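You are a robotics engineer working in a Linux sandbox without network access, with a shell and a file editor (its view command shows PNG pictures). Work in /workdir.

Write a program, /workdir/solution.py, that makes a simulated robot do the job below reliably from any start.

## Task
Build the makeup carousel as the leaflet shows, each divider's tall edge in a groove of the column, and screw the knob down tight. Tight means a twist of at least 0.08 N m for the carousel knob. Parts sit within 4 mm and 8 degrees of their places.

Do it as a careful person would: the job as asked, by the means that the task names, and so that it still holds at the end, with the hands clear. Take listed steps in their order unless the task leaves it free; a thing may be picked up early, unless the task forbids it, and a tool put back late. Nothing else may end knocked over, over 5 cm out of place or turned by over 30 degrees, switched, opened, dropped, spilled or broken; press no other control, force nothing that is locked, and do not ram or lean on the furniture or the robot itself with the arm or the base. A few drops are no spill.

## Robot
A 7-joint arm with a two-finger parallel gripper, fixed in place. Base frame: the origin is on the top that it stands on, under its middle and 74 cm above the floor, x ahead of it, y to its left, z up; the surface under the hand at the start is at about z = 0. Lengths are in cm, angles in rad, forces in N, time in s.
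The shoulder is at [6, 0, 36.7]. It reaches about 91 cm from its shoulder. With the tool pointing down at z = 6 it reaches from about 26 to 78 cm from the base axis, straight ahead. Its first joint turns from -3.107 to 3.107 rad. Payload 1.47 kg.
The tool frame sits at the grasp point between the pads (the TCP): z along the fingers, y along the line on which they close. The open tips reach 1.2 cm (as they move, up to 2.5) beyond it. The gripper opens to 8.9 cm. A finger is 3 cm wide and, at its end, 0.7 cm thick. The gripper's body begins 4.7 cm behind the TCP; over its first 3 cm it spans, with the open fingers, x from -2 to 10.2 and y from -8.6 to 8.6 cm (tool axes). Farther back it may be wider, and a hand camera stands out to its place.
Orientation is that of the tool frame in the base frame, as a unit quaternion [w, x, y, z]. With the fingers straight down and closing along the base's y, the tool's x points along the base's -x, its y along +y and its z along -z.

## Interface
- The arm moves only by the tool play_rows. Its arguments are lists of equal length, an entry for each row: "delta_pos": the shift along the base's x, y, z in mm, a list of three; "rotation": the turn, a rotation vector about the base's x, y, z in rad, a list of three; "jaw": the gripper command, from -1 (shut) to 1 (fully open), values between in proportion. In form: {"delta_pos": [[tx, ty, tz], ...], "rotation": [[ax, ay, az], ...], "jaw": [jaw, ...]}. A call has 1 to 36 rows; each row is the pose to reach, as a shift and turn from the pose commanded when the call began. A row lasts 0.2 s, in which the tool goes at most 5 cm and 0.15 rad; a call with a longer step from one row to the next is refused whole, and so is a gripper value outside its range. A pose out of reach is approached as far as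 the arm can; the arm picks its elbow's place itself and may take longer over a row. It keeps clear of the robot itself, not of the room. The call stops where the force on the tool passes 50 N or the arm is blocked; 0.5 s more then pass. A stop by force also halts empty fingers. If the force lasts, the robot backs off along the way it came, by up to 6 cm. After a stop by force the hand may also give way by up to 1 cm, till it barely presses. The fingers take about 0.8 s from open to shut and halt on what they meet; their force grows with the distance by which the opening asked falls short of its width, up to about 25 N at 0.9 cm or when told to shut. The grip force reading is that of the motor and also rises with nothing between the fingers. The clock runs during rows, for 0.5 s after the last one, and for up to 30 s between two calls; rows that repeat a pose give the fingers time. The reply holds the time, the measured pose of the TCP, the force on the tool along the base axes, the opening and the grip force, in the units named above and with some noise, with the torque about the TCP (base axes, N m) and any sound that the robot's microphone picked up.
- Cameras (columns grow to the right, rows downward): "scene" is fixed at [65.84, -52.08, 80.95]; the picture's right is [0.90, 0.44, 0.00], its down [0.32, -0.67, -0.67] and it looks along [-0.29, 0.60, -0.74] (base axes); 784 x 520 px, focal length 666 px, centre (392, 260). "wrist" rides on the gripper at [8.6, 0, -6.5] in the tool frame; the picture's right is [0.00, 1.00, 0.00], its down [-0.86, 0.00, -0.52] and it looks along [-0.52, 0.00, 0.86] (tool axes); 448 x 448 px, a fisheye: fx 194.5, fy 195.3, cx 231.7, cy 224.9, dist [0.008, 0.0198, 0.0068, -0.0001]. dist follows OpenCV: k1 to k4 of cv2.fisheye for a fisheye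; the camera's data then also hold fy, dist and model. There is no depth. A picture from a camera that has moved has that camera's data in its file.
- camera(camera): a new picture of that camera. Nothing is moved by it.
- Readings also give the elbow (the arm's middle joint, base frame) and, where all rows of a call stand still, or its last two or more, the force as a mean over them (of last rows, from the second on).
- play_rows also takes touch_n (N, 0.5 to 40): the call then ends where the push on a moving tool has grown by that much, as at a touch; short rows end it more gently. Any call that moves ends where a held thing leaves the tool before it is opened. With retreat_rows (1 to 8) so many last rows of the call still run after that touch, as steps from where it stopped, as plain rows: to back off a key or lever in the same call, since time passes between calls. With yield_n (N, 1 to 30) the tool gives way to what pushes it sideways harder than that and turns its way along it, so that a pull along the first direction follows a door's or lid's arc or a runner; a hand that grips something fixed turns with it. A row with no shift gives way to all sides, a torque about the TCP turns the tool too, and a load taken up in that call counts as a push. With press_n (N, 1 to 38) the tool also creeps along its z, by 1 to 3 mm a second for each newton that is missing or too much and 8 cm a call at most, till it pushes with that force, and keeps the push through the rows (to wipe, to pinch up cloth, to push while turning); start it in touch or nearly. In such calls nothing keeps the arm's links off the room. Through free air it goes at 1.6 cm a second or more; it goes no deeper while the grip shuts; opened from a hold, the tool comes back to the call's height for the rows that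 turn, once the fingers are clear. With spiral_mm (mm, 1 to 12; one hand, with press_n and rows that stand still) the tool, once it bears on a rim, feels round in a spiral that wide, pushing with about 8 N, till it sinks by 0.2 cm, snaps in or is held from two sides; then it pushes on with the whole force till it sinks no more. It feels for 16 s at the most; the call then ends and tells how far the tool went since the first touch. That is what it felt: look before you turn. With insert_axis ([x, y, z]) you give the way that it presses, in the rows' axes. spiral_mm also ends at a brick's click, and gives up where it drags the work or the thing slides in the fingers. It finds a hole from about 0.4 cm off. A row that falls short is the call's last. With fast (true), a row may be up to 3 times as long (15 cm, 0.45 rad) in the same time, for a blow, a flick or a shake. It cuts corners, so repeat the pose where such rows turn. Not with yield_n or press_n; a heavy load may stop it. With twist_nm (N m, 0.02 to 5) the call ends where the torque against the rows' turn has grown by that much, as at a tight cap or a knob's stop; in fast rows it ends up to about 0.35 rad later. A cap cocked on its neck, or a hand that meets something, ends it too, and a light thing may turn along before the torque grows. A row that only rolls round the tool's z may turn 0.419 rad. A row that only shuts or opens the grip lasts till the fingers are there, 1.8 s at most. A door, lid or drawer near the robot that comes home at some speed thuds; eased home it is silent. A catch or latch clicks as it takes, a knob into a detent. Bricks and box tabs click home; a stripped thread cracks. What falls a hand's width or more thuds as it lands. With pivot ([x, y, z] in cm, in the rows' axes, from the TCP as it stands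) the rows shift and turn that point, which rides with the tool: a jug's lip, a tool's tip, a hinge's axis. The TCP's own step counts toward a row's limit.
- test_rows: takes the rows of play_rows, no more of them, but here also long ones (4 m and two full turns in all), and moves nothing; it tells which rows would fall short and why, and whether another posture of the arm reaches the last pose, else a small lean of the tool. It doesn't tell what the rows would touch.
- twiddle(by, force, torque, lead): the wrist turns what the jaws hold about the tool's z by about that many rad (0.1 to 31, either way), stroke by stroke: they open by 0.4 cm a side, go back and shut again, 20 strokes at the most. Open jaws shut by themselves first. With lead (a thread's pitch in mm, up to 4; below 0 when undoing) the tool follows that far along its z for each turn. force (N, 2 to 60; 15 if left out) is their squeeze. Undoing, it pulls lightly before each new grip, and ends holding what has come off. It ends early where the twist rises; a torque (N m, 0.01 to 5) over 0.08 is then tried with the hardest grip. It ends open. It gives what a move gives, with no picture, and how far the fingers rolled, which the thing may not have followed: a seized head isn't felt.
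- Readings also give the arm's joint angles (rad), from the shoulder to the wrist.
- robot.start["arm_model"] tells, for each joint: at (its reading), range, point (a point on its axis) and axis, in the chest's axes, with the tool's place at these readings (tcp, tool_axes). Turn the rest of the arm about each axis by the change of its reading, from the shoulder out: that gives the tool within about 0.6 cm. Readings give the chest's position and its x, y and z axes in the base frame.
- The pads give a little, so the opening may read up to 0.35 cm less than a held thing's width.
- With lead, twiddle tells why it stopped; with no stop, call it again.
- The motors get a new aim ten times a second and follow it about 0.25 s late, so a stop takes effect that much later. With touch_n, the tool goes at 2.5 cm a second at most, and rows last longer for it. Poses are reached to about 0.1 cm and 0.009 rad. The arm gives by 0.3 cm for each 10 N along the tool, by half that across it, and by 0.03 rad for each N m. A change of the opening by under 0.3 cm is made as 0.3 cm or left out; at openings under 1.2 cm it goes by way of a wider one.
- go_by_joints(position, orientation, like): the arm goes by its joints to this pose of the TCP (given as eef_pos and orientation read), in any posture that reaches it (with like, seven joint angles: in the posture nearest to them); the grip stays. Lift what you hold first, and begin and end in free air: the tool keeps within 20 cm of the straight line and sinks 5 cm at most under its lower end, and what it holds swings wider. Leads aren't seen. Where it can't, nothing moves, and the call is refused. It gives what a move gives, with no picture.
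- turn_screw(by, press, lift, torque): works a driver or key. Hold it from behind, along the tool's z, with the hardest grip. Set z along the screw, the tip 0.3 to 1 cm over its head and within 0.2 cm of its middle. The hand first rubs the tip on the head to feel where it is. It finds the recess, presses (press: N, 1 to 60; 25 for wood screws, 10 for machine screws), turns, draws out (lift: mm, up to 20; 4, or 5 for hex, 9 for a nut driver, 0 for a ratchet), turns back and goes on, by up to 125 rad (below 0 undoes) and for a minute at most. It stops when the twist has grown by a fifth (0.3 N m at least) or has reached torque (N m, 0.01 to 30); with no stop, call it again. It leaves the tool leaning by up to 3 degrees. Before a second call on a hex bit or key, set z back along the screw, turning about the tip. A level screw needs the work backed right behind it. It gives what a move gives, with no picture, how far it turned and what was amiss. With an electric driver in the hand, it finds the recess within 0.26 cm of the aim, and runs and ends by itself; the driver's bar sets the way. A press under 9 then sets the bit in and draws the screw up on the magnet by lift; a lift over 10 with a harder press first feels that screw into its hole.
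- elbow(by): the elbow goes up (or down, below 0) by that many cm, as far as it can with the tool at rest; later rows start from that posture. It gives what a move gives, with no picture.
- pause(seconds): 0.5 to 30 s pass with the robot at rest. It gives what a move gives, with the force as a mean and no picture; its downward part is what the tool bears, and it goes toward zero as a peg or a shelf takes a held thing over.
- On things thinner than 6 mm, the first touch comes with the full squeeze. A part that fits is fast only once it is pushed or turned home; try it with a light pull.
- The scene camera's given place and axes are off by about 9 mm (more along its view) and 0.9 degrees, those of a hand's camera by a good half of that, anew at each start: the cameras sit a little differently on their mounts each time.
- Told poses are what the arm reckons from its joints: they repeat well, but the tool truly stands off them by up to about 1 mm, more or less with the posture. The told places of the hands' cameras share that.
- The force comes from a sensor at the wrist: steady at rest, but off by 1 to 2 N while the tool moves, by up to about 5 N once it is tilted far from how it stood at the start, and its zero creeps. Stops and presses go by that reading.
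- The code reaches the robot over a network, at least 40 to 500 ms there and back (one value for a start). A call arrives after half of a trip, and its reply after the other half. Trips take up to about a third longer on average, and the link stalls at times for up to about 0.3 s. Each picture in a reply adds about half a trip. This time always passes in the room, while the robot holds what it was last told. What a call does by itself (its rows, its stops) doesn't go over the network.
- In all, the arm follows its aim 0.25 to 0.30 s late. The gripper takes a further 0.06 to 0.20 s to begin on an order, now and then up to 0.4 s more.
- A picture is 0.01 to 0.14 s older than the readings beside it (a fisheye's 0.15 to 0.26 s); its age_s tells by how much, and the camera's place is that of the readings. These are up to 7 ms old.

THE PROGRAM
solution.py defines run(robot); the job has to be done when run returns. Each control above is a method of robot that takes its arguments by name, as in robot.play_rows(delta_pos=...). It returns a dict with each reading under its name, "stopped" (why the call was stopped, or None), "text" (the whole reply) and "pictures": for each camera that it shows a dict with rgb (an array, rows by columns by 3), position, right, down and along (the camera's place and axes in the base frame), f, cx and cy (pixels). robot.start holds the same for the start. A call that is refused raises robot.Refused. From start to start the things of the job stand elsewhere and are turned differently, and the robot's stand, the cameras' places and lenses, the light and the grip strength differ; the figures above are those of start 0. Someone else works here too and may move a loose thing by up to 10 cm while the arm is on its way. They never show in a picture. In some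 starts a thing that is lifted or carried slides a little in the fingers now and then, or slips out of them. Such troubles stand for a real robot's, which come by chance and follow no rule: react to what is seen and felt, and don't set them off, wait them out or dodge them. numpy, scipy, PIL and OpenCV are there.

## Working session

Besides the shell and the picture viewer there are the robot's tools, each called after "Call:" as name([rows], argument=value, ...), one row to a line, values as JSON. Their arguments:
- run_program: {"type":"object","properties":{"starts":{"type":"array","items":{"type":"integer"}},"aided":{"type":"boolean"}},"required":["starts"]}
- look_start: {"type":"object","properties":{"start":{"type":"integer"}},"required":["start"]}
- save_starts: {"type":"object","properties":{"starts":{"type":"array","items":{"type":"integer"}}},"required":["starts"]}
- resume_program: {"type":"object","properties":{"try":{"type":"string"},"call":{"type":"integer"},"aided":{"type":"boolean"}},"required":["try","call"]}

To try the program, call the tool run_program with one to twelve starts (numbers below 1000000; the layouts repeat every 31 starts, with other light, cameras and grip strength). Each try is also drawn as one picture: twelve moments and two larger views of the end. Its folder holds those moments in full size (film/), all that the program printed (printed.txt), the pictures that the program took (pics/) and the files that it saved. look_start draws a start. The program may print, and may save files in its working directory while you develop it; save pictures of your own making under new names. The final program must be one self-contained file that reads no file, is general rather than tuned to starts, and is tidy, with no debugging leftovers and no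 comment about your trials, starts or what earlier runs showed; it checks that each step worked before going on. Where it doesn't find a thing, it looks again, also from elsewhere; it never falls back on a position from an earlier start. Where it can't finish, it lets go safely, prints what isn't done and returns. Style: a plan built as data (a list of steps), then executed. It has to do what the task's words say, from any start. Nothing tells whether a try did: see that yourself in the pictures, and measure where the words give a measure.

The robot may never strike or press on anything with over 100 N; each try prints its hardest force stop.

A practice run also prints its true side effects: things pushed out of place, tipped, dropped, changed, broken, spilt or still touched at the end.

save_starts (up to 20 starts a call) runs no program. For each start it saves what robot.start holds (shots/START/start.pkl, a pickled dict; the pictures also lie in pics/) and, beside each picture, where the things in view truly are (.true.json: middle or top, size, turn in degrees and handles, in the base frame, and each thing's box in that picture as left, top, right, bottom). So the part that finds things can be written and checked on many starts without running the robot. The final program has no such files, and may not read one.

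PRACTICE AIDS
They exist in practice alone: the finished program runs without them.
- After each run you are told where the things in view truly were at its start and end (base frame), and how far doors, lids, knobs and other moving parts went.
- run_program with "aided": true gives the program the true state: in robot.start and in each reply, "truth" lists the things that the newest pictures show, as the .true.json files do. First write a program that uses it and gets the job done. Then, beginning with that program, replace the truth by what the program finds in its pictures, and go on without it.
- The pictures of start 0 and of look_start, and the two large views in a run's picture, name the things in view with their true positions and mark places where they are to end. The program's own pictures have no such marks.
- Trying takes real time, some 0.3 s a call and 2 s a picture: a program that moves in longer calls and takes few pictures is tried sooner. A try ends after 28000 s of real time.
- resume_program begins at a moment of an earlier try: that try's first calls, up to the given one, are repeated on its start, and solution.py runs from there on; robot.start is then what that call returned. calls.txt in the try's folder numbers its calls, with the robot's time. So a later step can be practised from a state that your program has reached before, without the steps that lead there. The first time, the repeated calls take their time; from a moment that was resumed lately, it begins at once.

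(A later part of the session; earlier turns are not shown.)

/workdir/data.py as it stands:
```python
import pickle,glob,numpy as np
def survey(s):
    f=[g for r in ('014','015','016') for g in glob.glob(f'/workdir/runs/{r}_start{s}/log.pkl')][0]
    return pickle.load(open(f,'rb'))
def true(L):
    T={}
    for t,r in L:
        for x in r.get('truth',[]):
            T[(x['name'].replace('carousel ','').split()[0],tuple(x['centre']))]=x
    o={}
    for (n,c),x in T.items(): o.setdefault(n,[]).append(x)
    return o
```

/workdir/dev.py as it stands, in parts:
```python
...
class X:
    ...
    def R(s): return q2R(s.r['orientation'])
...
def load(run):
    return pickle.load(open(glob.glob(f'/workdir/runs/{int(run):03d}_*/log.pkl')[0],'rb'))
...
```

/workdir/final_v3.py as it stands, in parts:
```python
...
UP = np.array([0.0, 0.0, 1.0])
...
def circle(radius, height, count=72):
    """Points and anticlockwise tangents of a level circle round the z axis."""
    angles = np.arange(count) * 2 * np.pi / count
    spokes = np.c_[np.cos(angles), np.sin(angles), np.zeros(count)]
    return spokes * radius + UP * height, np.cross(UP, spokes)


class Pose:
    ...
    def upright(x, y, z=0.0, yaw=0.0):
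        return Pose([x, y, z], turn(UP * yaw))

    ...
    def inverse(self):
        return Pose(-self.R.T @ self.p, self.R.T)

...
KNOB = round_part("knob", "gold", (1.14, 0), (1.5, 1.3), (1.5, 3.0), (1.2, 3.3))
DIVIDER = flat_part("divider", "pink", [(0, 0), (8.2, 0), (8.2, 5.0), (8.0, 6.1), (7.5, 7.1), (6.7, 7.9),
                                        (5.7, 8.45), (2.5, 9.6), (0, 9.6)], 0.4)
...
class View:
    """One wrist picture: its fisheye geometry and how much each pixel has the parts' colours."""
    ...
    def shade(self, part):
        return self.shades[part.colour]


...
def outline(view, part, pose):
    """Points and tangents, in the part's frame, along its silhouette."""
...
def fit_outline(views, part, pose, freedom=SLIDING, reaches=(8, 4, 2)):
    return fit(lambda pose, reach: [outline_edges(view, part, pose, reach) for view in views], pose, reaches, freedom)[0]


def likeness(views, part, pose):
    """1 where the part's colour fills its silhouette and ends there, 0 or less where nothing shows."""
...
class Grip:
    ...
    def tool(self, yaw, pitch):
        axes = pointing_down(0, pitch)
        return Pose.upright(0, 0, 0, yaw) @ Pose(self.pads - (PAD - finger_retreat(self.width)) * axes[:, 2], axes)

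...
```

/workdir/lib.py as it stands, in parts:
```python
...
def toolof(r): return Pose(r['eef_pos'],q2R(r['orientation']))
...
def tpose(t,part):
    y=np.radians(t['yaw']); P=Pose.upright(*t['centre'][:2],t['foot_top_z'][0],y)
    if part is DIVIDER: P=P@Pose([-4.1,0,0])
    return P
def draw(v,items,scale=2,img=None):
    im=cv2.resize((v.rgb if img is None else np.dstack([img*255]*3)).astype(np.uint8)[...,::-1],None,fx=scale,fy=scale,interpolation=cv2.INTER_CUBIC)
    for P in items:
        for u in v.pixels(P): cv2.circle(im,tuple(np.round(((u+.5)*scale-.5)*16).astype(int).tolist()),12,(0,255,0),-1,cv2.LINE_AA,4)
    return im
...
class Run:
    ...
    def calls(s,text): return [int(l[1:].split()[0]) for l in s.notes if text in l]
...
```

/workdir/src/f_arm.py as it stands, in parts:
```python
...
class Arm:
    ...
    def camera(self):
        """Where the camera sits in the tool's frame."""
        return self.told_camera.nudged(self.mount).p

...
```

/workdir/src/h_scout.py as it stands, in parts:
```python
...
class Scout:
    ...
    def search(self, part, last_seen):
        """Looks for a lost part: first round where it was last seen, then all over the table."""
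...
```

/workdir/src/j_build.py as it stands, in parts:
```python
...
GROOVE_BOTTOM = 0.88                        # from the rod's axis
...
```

View /workdir/tmp/ends.png

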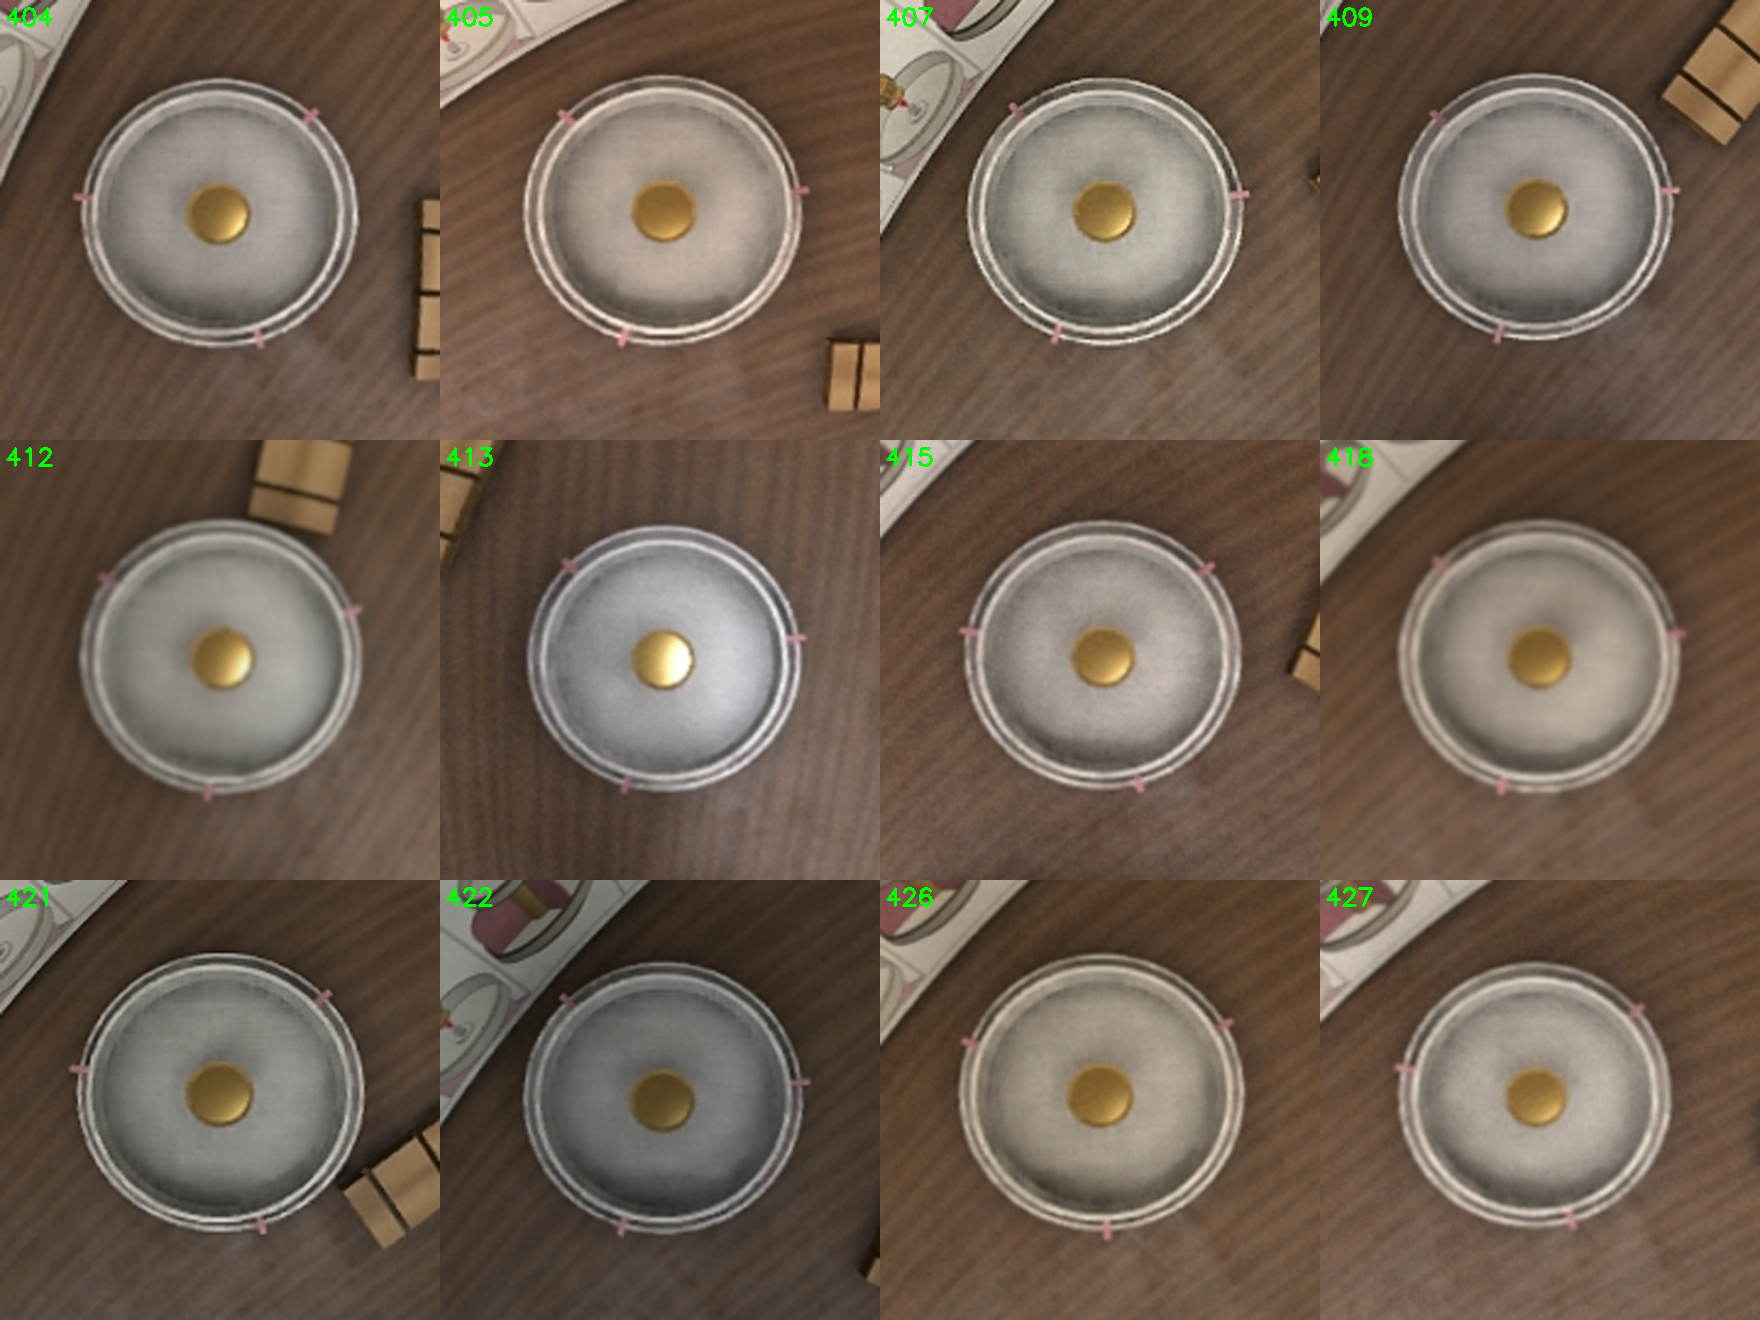

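View /workdir/runs/046_start409/film.png

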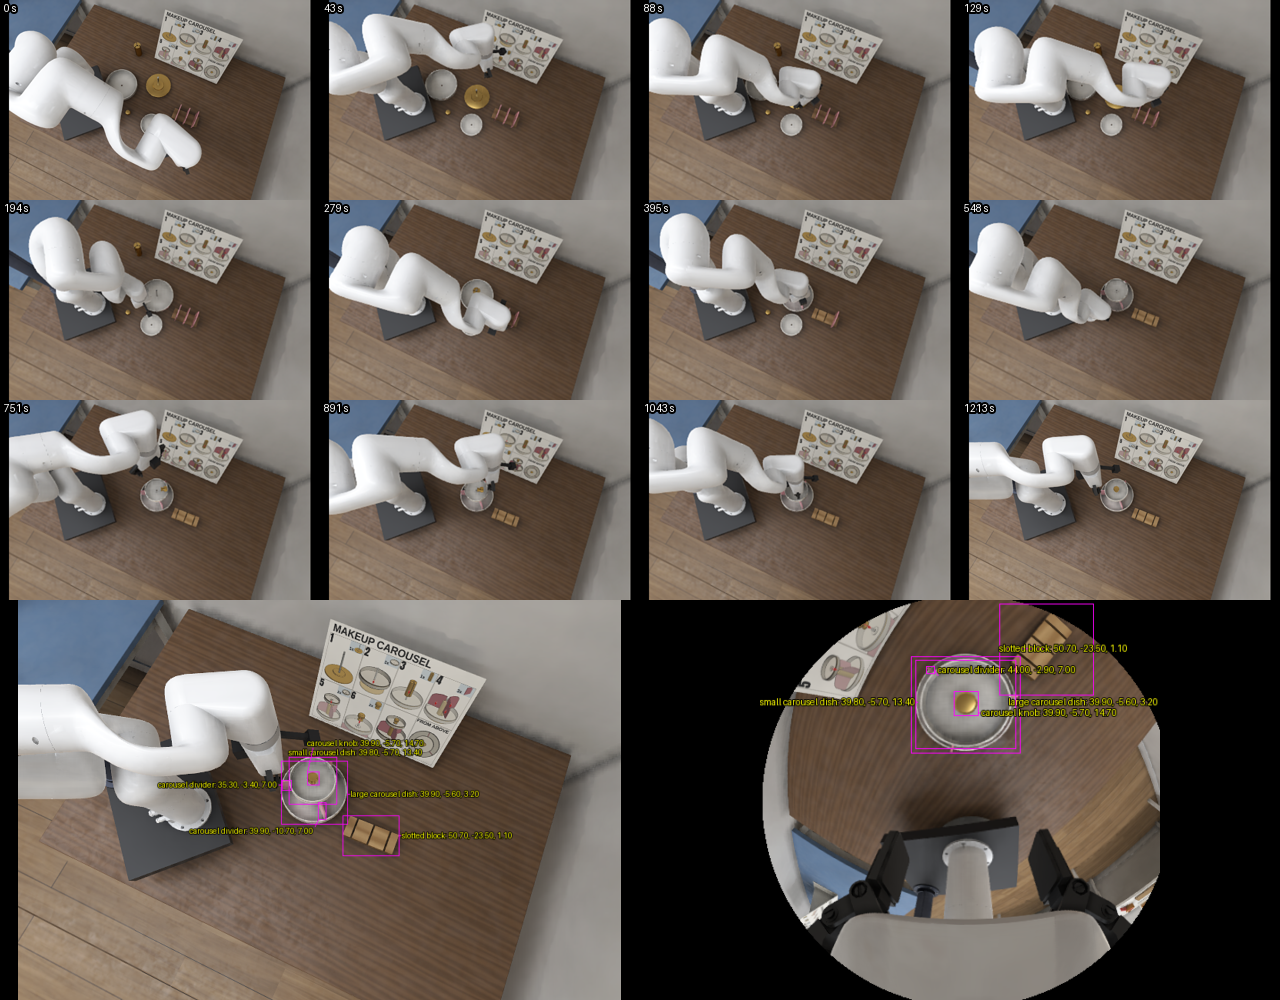

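View /workdir/runs/046_start407/film.png

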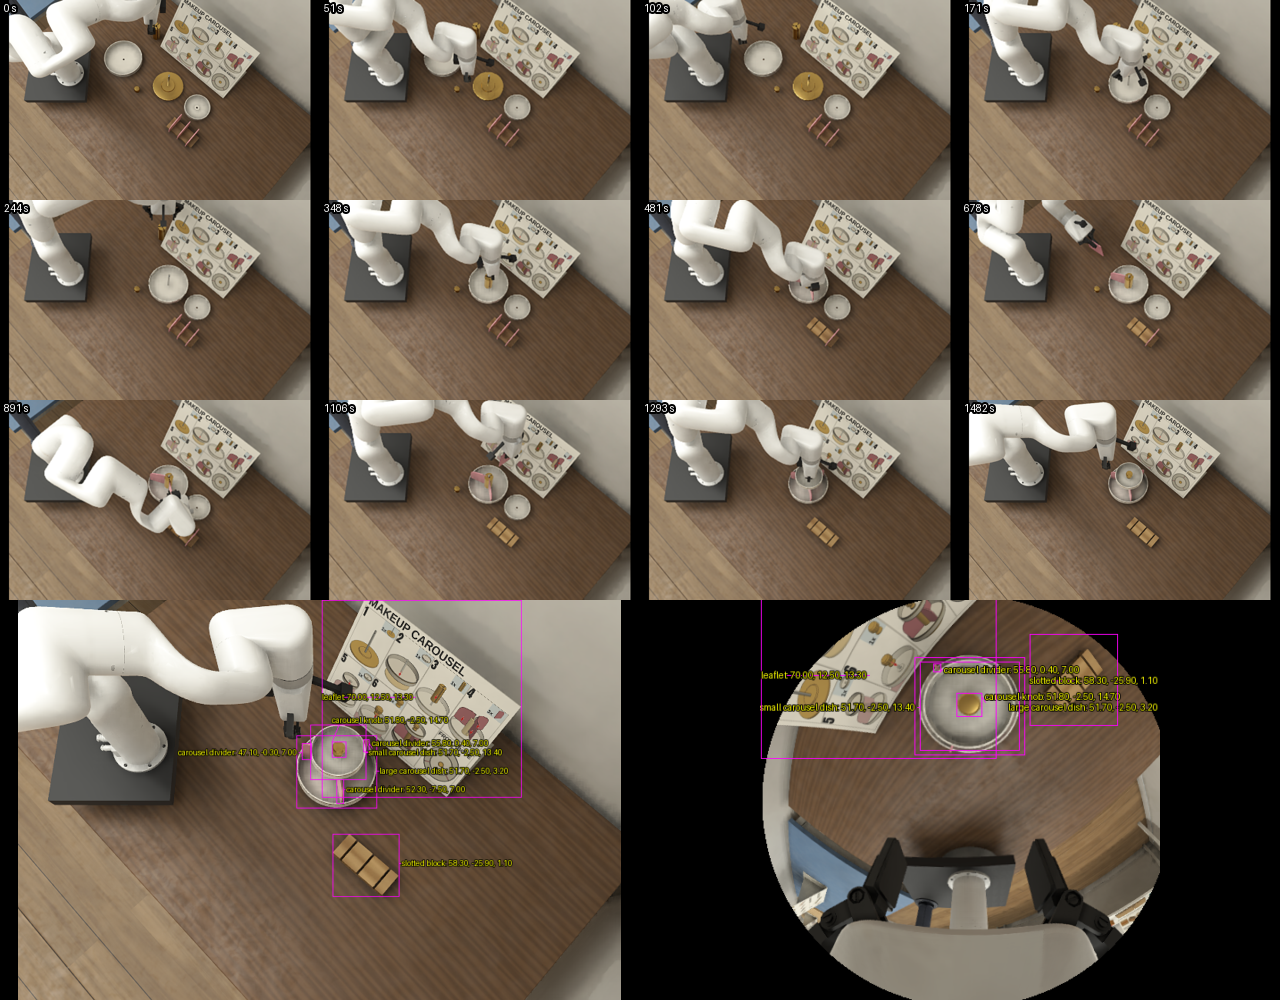

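```bash
cd /workdir && cat > mp.py <<'E'
import cv2,numpy as np,glob,sys
run,a,b,cols,size,out=sys.argv[1],*map(int,sys.argv[2:6]),sys.argv[6]
fs=[f for f in sorted(glob.glob(f'runs/{run}/pics/*_wrist.png')) if a<=int(f.split('/')[-1][:3])<=b]
ims=[]
for f in fs:
    im=cv2.resize(cv2.imread(f),(size,size),interpolation=cv2.INTER_AREA); cv2.putText(im,f.split('/')[-1][:3],(5,25),0,0.8,(0,255,0),2); ims.append(im)
while len(ims)%cols: ims.append(ims[0]*0)
cv2.imwrite(out,np.vstack([np.hstack(ims[i:i+cols]) for i in range(0,len(ims),cols)])); print(len(fs))
E
python mp.py 046_start407 190 400 7 280 tmp/a.png; python mp.py 046_start409 255 530 7 280 tmp/b.png
```

```text
31
36
```

View /workdir/tmp/a.png

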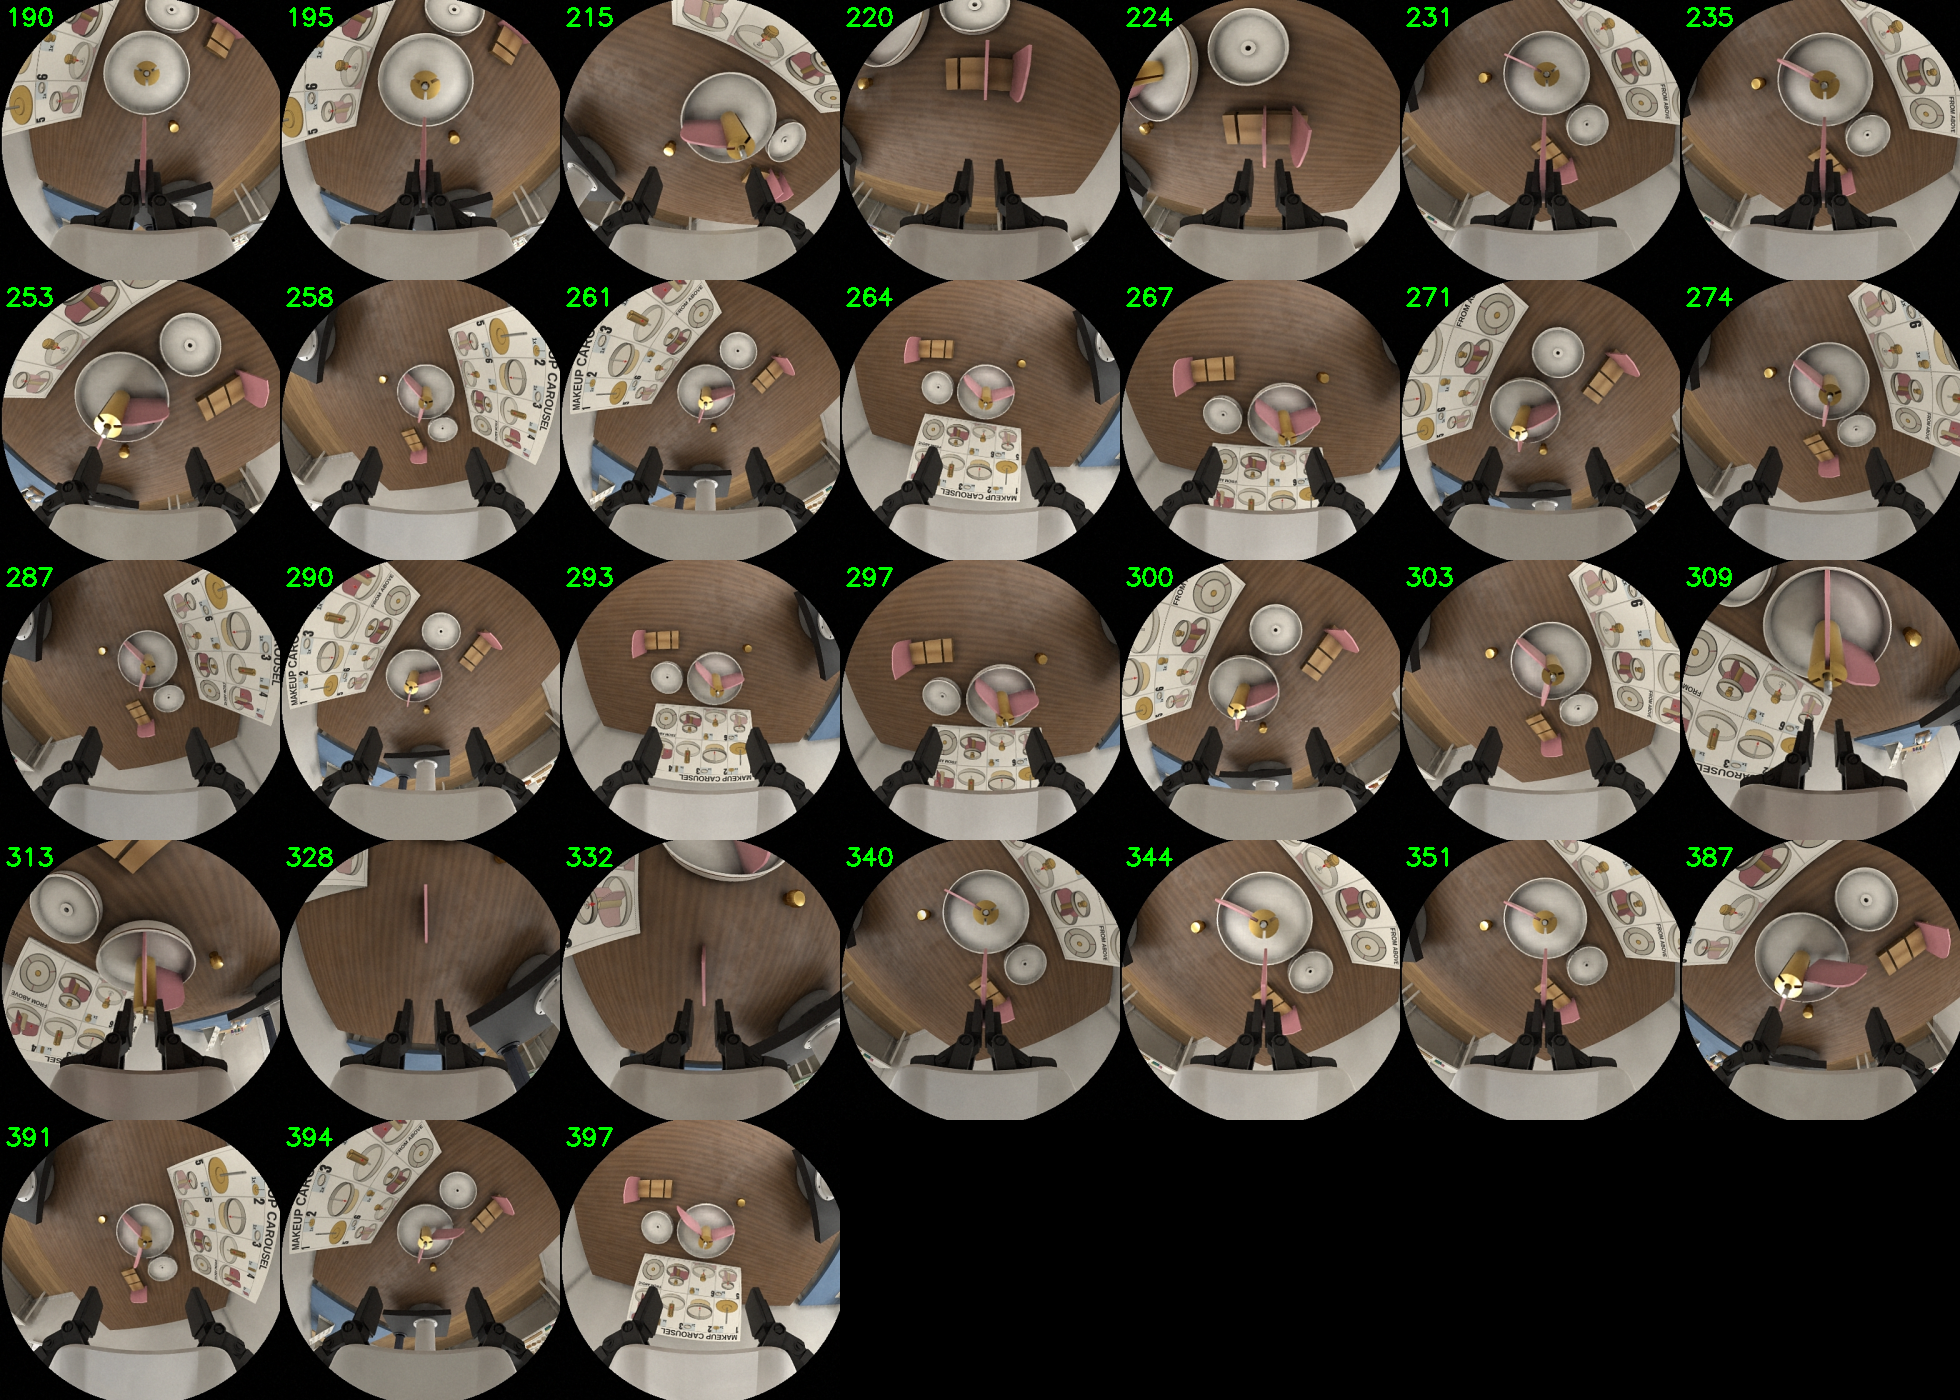

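View /workdir/tmp/b.png

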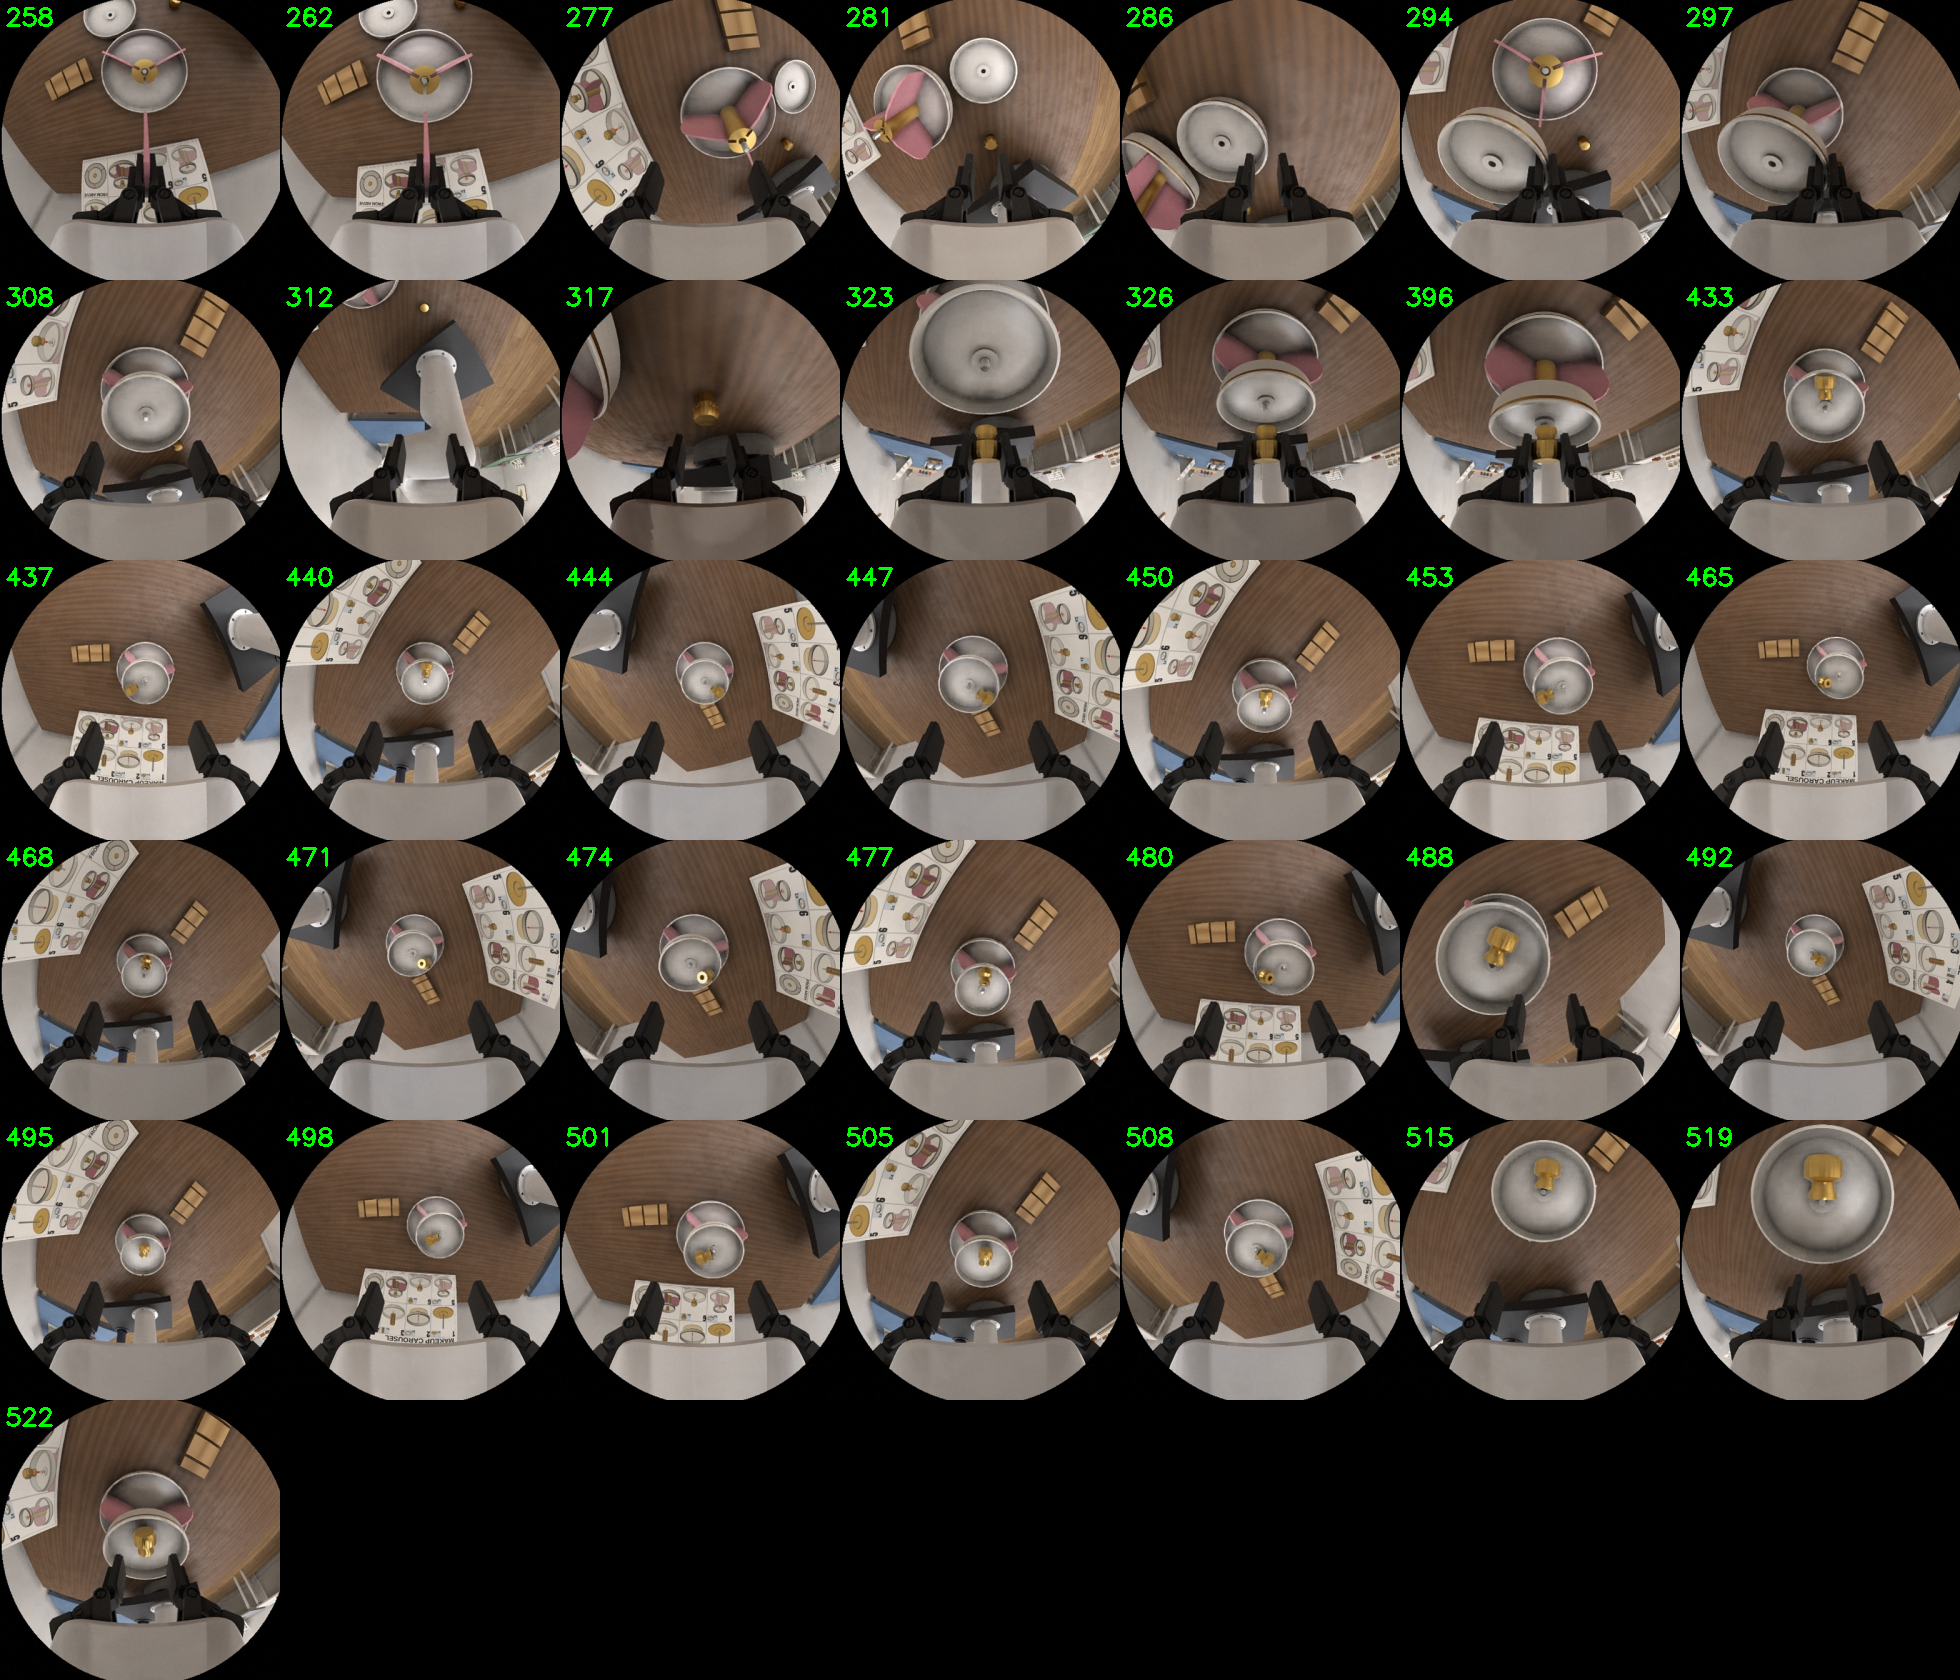

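```bash
cd /workdir && python - <<'E'
import glob
for run,ids in (('046_start407',(215,235,253,344,351,387)),('046_start409',(312,317,323,326,396,433))):
    cams=[l.split() for l in open(f'runs/{run}/calls.txt') if 'camera' in l]
    fs=[int(f.split('/')[-1][:3]) for f in sorted(glob.glob(f'runs/{run}/pics/*_wrist.png'))][1:]
    print(run,len(cams),len(fs),[(f,c[0],c[1]) for f,c in zip(fs,cams) if f in ids])
E
cat x3.py | head -40; cat devlog.py; cat nt.sh; grep -n "def confirm" -A22 src/j_build.py
```

```text
046_start407 98 98 [(215, '180', '427.1'), (235, '198', '463.1'), (253, '215', '501.1'), (344, '299', '733.5'), (351, '306', '750.5'), (387, '340', '813.5')]
046_start409 85 85 [(312, '271', '538.5'), (317, '275', '548.9'), (323, '281', '560.5'), (326, '284', '563.7'), (396, '351', '674.8'), (433, '386', '728.2')]
def _truth(part,near):
    for n,k,r in devlog.LOG[::-1][:1]:
        T=[t for t in r.get('truth',[]) if part.name.split()[-1] in t['name'] and part.name.split()[0] in t['name']]
        if T: return min(T,key=lambda t:np.linalg.norm(t['centre']-near))
def _wrap(name):
    old=getattr(Builder,name)
    def f(self,view,*a):
        try: return old(self,view,*a)
        finally:
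            if self.held:
                exp=self.arm.pose(self.held.middle); t=_truth(self.held.part,exp)
                if t: note('   TRUE-EST',self.held.part.name,np.round((t['centre']-exp)@self.arm.pose.R,2),'tilt',t['tilt'])
    setattr(Builder,name,f)
_wrap('see_held'); _wrap('see_tip')
_search=Builder.search
def search(self,part,near):
    th=None
    try:
        th=_search(self,part,near); return th
    finally:
        for n,k,r in devlog.LOG[::-1][:40]:
            T=[t for t in r.get('truth',[]) if part.name.split()[-1] in t['name'] and part.name.split()[0] in t['name']]
            if T: note('RESTING',part.name,[(t['centre'],t['tilt'],t['foot_top_z']) for t in T],'EST',th and (np.round(th.middle,2),np.round(th.pose.R[2],2))); break
Builder.search=search
"""dev-time wrapper: logs every call and the program's notes"""
import pickle, cv2, numpy as np, traceback
LOG=[]; TXT=[]; STATE={'t':0,'n':0,'pic':0}
def note(*a):
    TXT.append(f"[{STATE['n']} t{STATE['t']:.0f} p{STATE['pic']}] "+' '.join(str(x) for x in a).replace('np.float64',''))
def pack(r):
    r=dict(r)
    if r.get('pictures'): r['pictures']={c:{**k,'rgb':cv2.imencode('.png',k['rgb'])[1]} for c,k in r['pictures'].items()}
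    return r
class Proxy:
    def __init__(s,robot): s._r=robot; s.start=robot.start; s.Refused=robot.Refused; s.last=robot.start; LOG.append(('start',{},pack(robot.start)))
    def __getattr__(s,name):
        def f(**k):
            try: r=getattr(s._r,name)(**k)
            except Exception as e: note('REFUSED',name,e); raise
            STATE['n']+=1
            q=pack(r)
            if name=='camera':
                q['last']={a:b for a,b in s.last.items() if a not in('pictures','truth')}; STATE['pic']+=1
            elif 'time_s' in r:
                s.last=r; STATE['t']=r['time_s']
                odd=[l for l in r['text'].split('\n') if l.split(':')[0] not in ('time_s','eef_pos','orientation','wrist_force','moment','width','grasp_force','joint angles','elbow','chest position','chest axes',"joints allow a turn about the tool's z of",'mean force') and 'changed by as much as' not in l]
                if odd: note('   <<',name,' | '.join(odd)[:260])
            LOG.append((name,k,q)); return r
        return f
def wrap_run(run):
    def logged(robot):
        try: run(Proxy(robot))
        except Exception: note('CRASH',traceback.format_exc()); print('CRASH')
        finally:
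            pickle.dump(LOG,open('log.pkl','wb')); open('notes.txt','w').write('\n'.join(TXT)+'\n')
    return logged
#!/bin/bash
# nt.sh run from to : notes between call numbers
awk -v a=$2 -v b=$3 '{n=substr($1,2)+0} n>=a && n<=b' /workdir/runs/$1/notes.txt | grep -v "   tip\|   exact\|draw out 0" | sed 's/ t[0-9]* p[0-9]*\]/]/; s/np.float32//g; s/  */ /g' | cut -c1-${4:-170}
106:    def confirm(self, thing):
107-        """Looks whether a part just let go sits in its place."""
108-        room, part = self.room, thing.part
109-        pose = room.foot @ thing.pose
110-        yaws = [self.arm.aim.yaw] if part.radius else pose.yaw + np.array([1, -1]) * np.pi / 2
111-        yaw = min(yaws, key=lambda yaw: abs(wrap(yaw - bearing(pose.p))))
112-        self.arm.open_to(8.9)
113-        above = Pose(pose(part.middle), pointing_down(yaw)).at_height(pose.p[2] + part.height + 7)
114-        view = self.look_from(self.free_pose(above))
115-        if part.colour == "white":
116-            seen = fit_rim(view, part, fit_outline([view], part, pose), FLOATING[:3])[0]
117-        else:
118-            seen = fit_outline([view], part, pose, np.c_[[UP, pose.R[:, 0]], np.zeros((2, 3))][:1 + (part is DIVIDER)])
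119-        note("confirm", part.name, np.round((seen.p - pose.p) @ pose.R, 2), round(likeness([view], part, seen), 2))  #dev
120-        error, leeway = seen.p - pose.p, {KNOB: 0.3, DIVIDER: 0.42}.get(part, 0.6)
121-        return flat(error) < 0.5 and -0.7 < error[2] < leeway and likeness([view], part, seen) > 0.2
122-
123-    def leave(self, thing):
124-        """Lets go of a part on the carousel and enters it as built if it is seen to sit in its place."""
125-        self.release()
126-        if not self.confirm(thing):
127-            self.room.add(self.search(thing.part, self.room.foot.p))
128-            raise Trouble(f"the {thing.part.name} does not sit in its place")
```

```bash
cd /workdir && cat > solution.py <<'E'
import pickle
def run(robot):
    r=robot.camera(camera="wrist")
    pickle.dump((dict(robot.start),dict(r)),open('state.pkl','wb'))
    for t in r['truth']: print(t['name'],t['centre'],'yaw',t['yaw'],'tilt',t['tilt'],t.get('foot_top_z'))
    print({k:v for k,v in robot.start.items() if k in('eef_pos','orientation','width')})
E
grep -h "confirm divider" runs/04[135]*/notes.txt | python -c "
import sys,re,numpy as np
A=np.array([[*map(float,re.search(r'\[([^\]]*)\] (\S+)$',l.strip())[1].split()),float(l.split()[-1])] for l in sys.stdin])
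print(len(A)); print(np.percentile(A,[0,3,10,50,90,97,100],axis=0).round(2))"
```

```text
108
[[-0.12  0.   -0.4   0.79]
 [-0.03  0.   -0.28  0.79]
 [ 0.03  0.   -0.24  0.8 ]
 [ 0.1   0.   -0.04  0.82]
 [ 0.24  0.    0.11  0.83]
 [ 0.27 -0.    0.18  0.84]
 [ 0.32  0.    0.29  0.85]]
```

Call:
resume_program(try="046_start407", call=214, aided=true)

```text
start 407: the program ran to its end; ended at 502 s after 1 calls; force stops 0; side effects: none; picture: runs/047_start407/film.png
truly, at the start (base frame, cm): carousel foot middle [51.8, -2.5, 7.1], turned 53.0 degrees; large carousel dish middle [29.1, 12.3, 1.4], turned 144.0 degrees; grooved column middle [45.9, 25.8, 5.0], turned 80.0 degrees; carousel divider middle [54.5, -22.6, 5.4], turned -132.0 degrees; carousel divider middle [58.3, -25.9, 5.4], turned -132.0 degrees; carousel divider middle [62.0, -29.2, 5.4], turned -132.0 degrees; small carousel dish middle [65.6, -13.7, 1.2], turned 140.0 degrees; carousel knob middle [36.4, -4.7, 1.7], turned -96.0 degrees; leaflet middle [69.8, 12.5, 13.3], turned -43.0 degrees
truly, at the end (base frame, cm): carousel foot middle [51.8, -2.5, 7.1], turned 53.0 degrees; large carousel dish middle [51.8, -2.4, 3.2], turned 87.0 degrees; grooved column middle [51.8, -2.4, 7.2], turned -47.0 degrees; carousel divider middle [47.1, -0.8, 7.0], turned 161.0 degrees; carousel divider middle [52.8, -7.3, 7.0], turned -79.0 degrees; carousel divider middle [62.0, -29.2, 5.4], turned -132.0 degrees; small carousel dish middle [65.6, -13.7, 1.2], turned 140.0 degrees; carousel knob middle [36.4, -4.7, 1.7], turned -96.0 degrees; slotted block middle [58.3, -25.9, 1.1], turned -42.0 degrees; leaflet middle [70.0, 12.5, 13.3], turned -43.0 degrees
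carousel foot [51.8, -2.5, 7.1] yaw 53.0 tilt 0 [0.0, 14.3]
large carousel dish [51.8, -2.4, 3.2] yaw 87.0 tilt 0 [1.8, 4.6]
grooved column [51.8, -2.4, 7.2] yaw -47.0 tilt 0 [2.2, 12.2]
carousel divider [47.1, -0.8, 7.0] yaw 161.0 tilt 0 [2.2, 11.8]
carousel divider [52.8, -7.3, 7.0] yaw -79.0 tilt 0 [2.2, 11.8]
carousel divider [62.0, -29.2, 5.4] yaw -132.0 tilt 0 [0.6, 10.2]
small carousel dish [65.6, -13.7, 1.2] yaw 140.0 tilt 0 [0.0, 2.4]
carousel knob [36.4, -4.7, 1.7] yaw -96.0 tilt 0 [0.0, 3.3]
slotted block [58.3, -25.9, 1.1] yaw -42.0 tilt 0 [0.0, 2.2]
leaflet [70.0, 12.5, 13.3] yaw -43.0 tilt 0 [0.0, 26.5]
{'eef_pos': [52.78, -7.44, 18.79], 'orientation': [-0.002, 0.995, 0.101, 0.001], 'width': 8.88}
```

Call:
resume_program(try="046_start409", call=283, aided=true)

```text
start 409: the program ran to its end; ended at 564 s after 1 calls; force stops 0; side effects: mc knob is still touched; picture: runs/048_start409/film.png
truly, at the start (base frame, cm): carousel foot middle [43.2, 0.7, 7.1], turned -151.0 degrees; large carousel dish middle [22.3, 8.8, 1.4], turned 135.0 degrees; grooved column middle [39.3, 25.5, 5.0], turned -127.0 degrees; carousel divider middle [47.1, -20.1, 5.4], turned -133.0 degrees; carousel divider middle [50.7, -23.5, 5.4], turned -133.0 degrees; carousel divider middle [54.3, -26.9, 5.4], turned -133.0 degrees; small carousel dish middle [31.0, -20.3, 1.2], turned 135.0 degrees; carousel knob middle [20.7, -9.0, 1.7], turned 59.0 degrees; slotted block middle [50.7, -23.5, 1.1], turned -43.0 degrees
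truly, at the end (base frame, cm): carousel foot middle [39.9, -5.7, 7.1], turned -152.0 degrees; large carousel dish middle [39.9, -5.7, 3.2], turned 19.0 degrees; grooved column middle [39.8, -5.7, 7.2], turned -177.0 degrees; carousel divider middle [35.4, -3.4, 7.0], turned 153.0 degrees; carousel divider middle [40.0, -10.7, 7.0], turned -88.0 degrees; carousel divider middle [44.0, -2.9, 7.0], turned 33.0 degrees; small carousel dish middle [39.8, -5.7, 13.4], turned 169.0 degrees; carousel knob middle [40.9, -5.9, 19.1], turned 87.0 degrees; slotted block middle [50.7, -23.5, 1.1], turned -43.0 degrees; leaflet middle [69.0, 10.6, 13.3], turned -46.0 degrees
carousel foot [39.9, -5.7, 7.1] yaw -152.0 tilt 0 [0.0, 14.3]
large carousel dish [39.9, -5.7, 3.2] yaw 19.0 tilt 0 [1.8, 4.6]
grooved column [39.8, -5.7, 7.2] yaw -177.0 tilt 0 [2.2, 12.2]
carousel divider [35.4, -3.4, 7.0] yaw 153.0 tilt 0 [2.2, 11.8]
carousel divider [40.0, -10.7, 7.0] yaw -88.0 tilt 0 [2.2, 11.8]
carousel divider [44.0, -2.9, 7.0] yaw 33.0 tilt 0 [2.2, 11.8]
small carousel dish [39.8, -5.7, 13.4] yaw 169.0 tilt 0 [12.2, 14.6]
carousel knob [40.9, -5.9, 19.1] yaw 87.0 tilt 0 [17.5, 20.8]
slotted block [50.7, -23.5, 1.1] yaw -43.0 tilt 0 [0.0, 2.2]
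leaflet [69.0, 10.6, 13.3] yaw -46.0 tilt 0 [0.0, 26.5]
{'eef_pos': [41.39, -6.07, 20.98], 'orientation': [-0.033, 0.964, -0.127, -0.233], 'width': 2.91}
```

```bash
cd /workdir && cp final_v3.py solution.py && cat > an1.py <<'E'
from lib import *
st,r=pickle.load(open('runs/047_start407/state.pkl','rb'))
print(r.keys())
import json
def calib(run):
    """mount from the first pictures of a final-build run"""
    pass
v=View(r['pictures']['wrist'],toolof(st),st['width'],np.zeros(6))
T=[t for t in r['truth'] if 'divider' in t['name']][1]
p=tpose(T,DIVIDER)
fr=np.c_[[UP, p.R[:, 0]], np.zeros((2, 3))]
for dy in (0,-0.03,0.03,-0.06,0.06):
    q=Pose.upright(51.8,-2.4,2.2,p.yaw+dy)@Pose([GROOVE_BOTTOM,0,0])
    s=fit_outline([v],DIVIDER,q,fr)
    print(dy,np.round((s.p-q.p)@q.R,2),round(likeness([v],DIVIDER,s),2),round(likeness([v],DIVIDER,q),2))
a=draw(v,[p(outline(v,DIVIDER,p)[0])],3)[400:900,400:1000]
b=draw(v,[p(outline(v,DIVIDER,p)[0])],3,v.shade(DIVIDER))[400:900,400:1000]
st,r=pickle.load(open('runs/048_start409/state.pkl','rb'))
v=View(r['pictures']['wrist'],toolof(st),st['width'],np.zeros(6))
T=[t for t in r['truth'] if 'knob' in t['name']][0]
p=tpose(T,KNOB)
print('knob in tool',np.round(v.tool.inverse()(p.p),2),'tool x',np.round(v.tool.R[:,0],2),'z',np.round(v.tool.R[:,2],2))
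c=draw(v,[p(circle(1.2,3.3,24)[0]),p(circle(1.14,0,24)[0])],6)[1250:1750,1090:1690]
d=draw(v,[],6)[1250:1750,1090:1690]
cv2.imwrite('tmp/o.png',np.vstack([np.hstack([a,b]),np.hstack([c,d])]))
E
python an1.py; grep -n "def see_held" -A22 src/j_build.py
```

```text
dict_keys(['stopped', 'text', 'taken', 'truth', 'pictures'])
0 [-0.07 -0.    0.32] 0.79 0.78
-0.03 [-0.01 -0.   -0.01] 0.81 0.81
0.03 [-0.22  0.01  0.74] 0.75 0.66
-0.06 [-0.   -0.   -0.25] 0.81 0.78
0.06 [-0.34  0.02  1.2 ] 0.7 0.52
knob in tool [ 1.13 -0.02  3.33] tool x [ 0.86 -0.23 -0.46] z [-0.44  0.12 -0.89]
71:    def see_held(self, view):
72-        """Updates the place of the held round part in the hand."""
73-        self.check_grip()
74-        part, held = self.held.part, self.held.pose
75-        if part in HOLE_TOP:
76-            hole = held([0, 0, HOLE_TOP[part]])
77-            ray = find_hole(view, view.tool(hole))
78-            if ray is None:
79-                raise Trouble(f"the hole of the {part.name} is not to be seen")
80-            eye, ray = view.tool.inverse()(view.camera.p), ray @ view.tool.R
81-            self.held.pose = held.shifted(eye + ray * (hole[1] - eye[1]) / ray[1] - hole)
82-        else:
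83-            pose, share = fit_held(view, part, view.tool @ held)
84-            note("   pictured", np.round(view.tool.inverse()(pose.p) - held.p, 2), round(share, 2), np.round(np.degrees(turn_between(held.R, view.tool.R.T @ pose.R)), 1))  #dev
85-            risen = pose.p[2] - (view.tool @ self.grasp.tool.inverse()).p[2]
86-            if share > 0.7 and risen < 0.25 and 0.3 < np.linalg.norm(pose.p - view.tool(held.p)) < 2.8:
87-                self.held.pose = view.tool.inverse() @ pose
88-        note("held", part.name, np.round(self.held.pose.p, 2), np.round(self.held.pose.p - held.p, 2))  #dev
89-
90-    def see_tip(self, view, height=None):
91-        """Updates the held divider's place from its lower corner, whose height may be known; tells by how much."""
92-        self.check_grip()
93-        pose, eye = view.tool @ self.held.pose, view.camera.p
```

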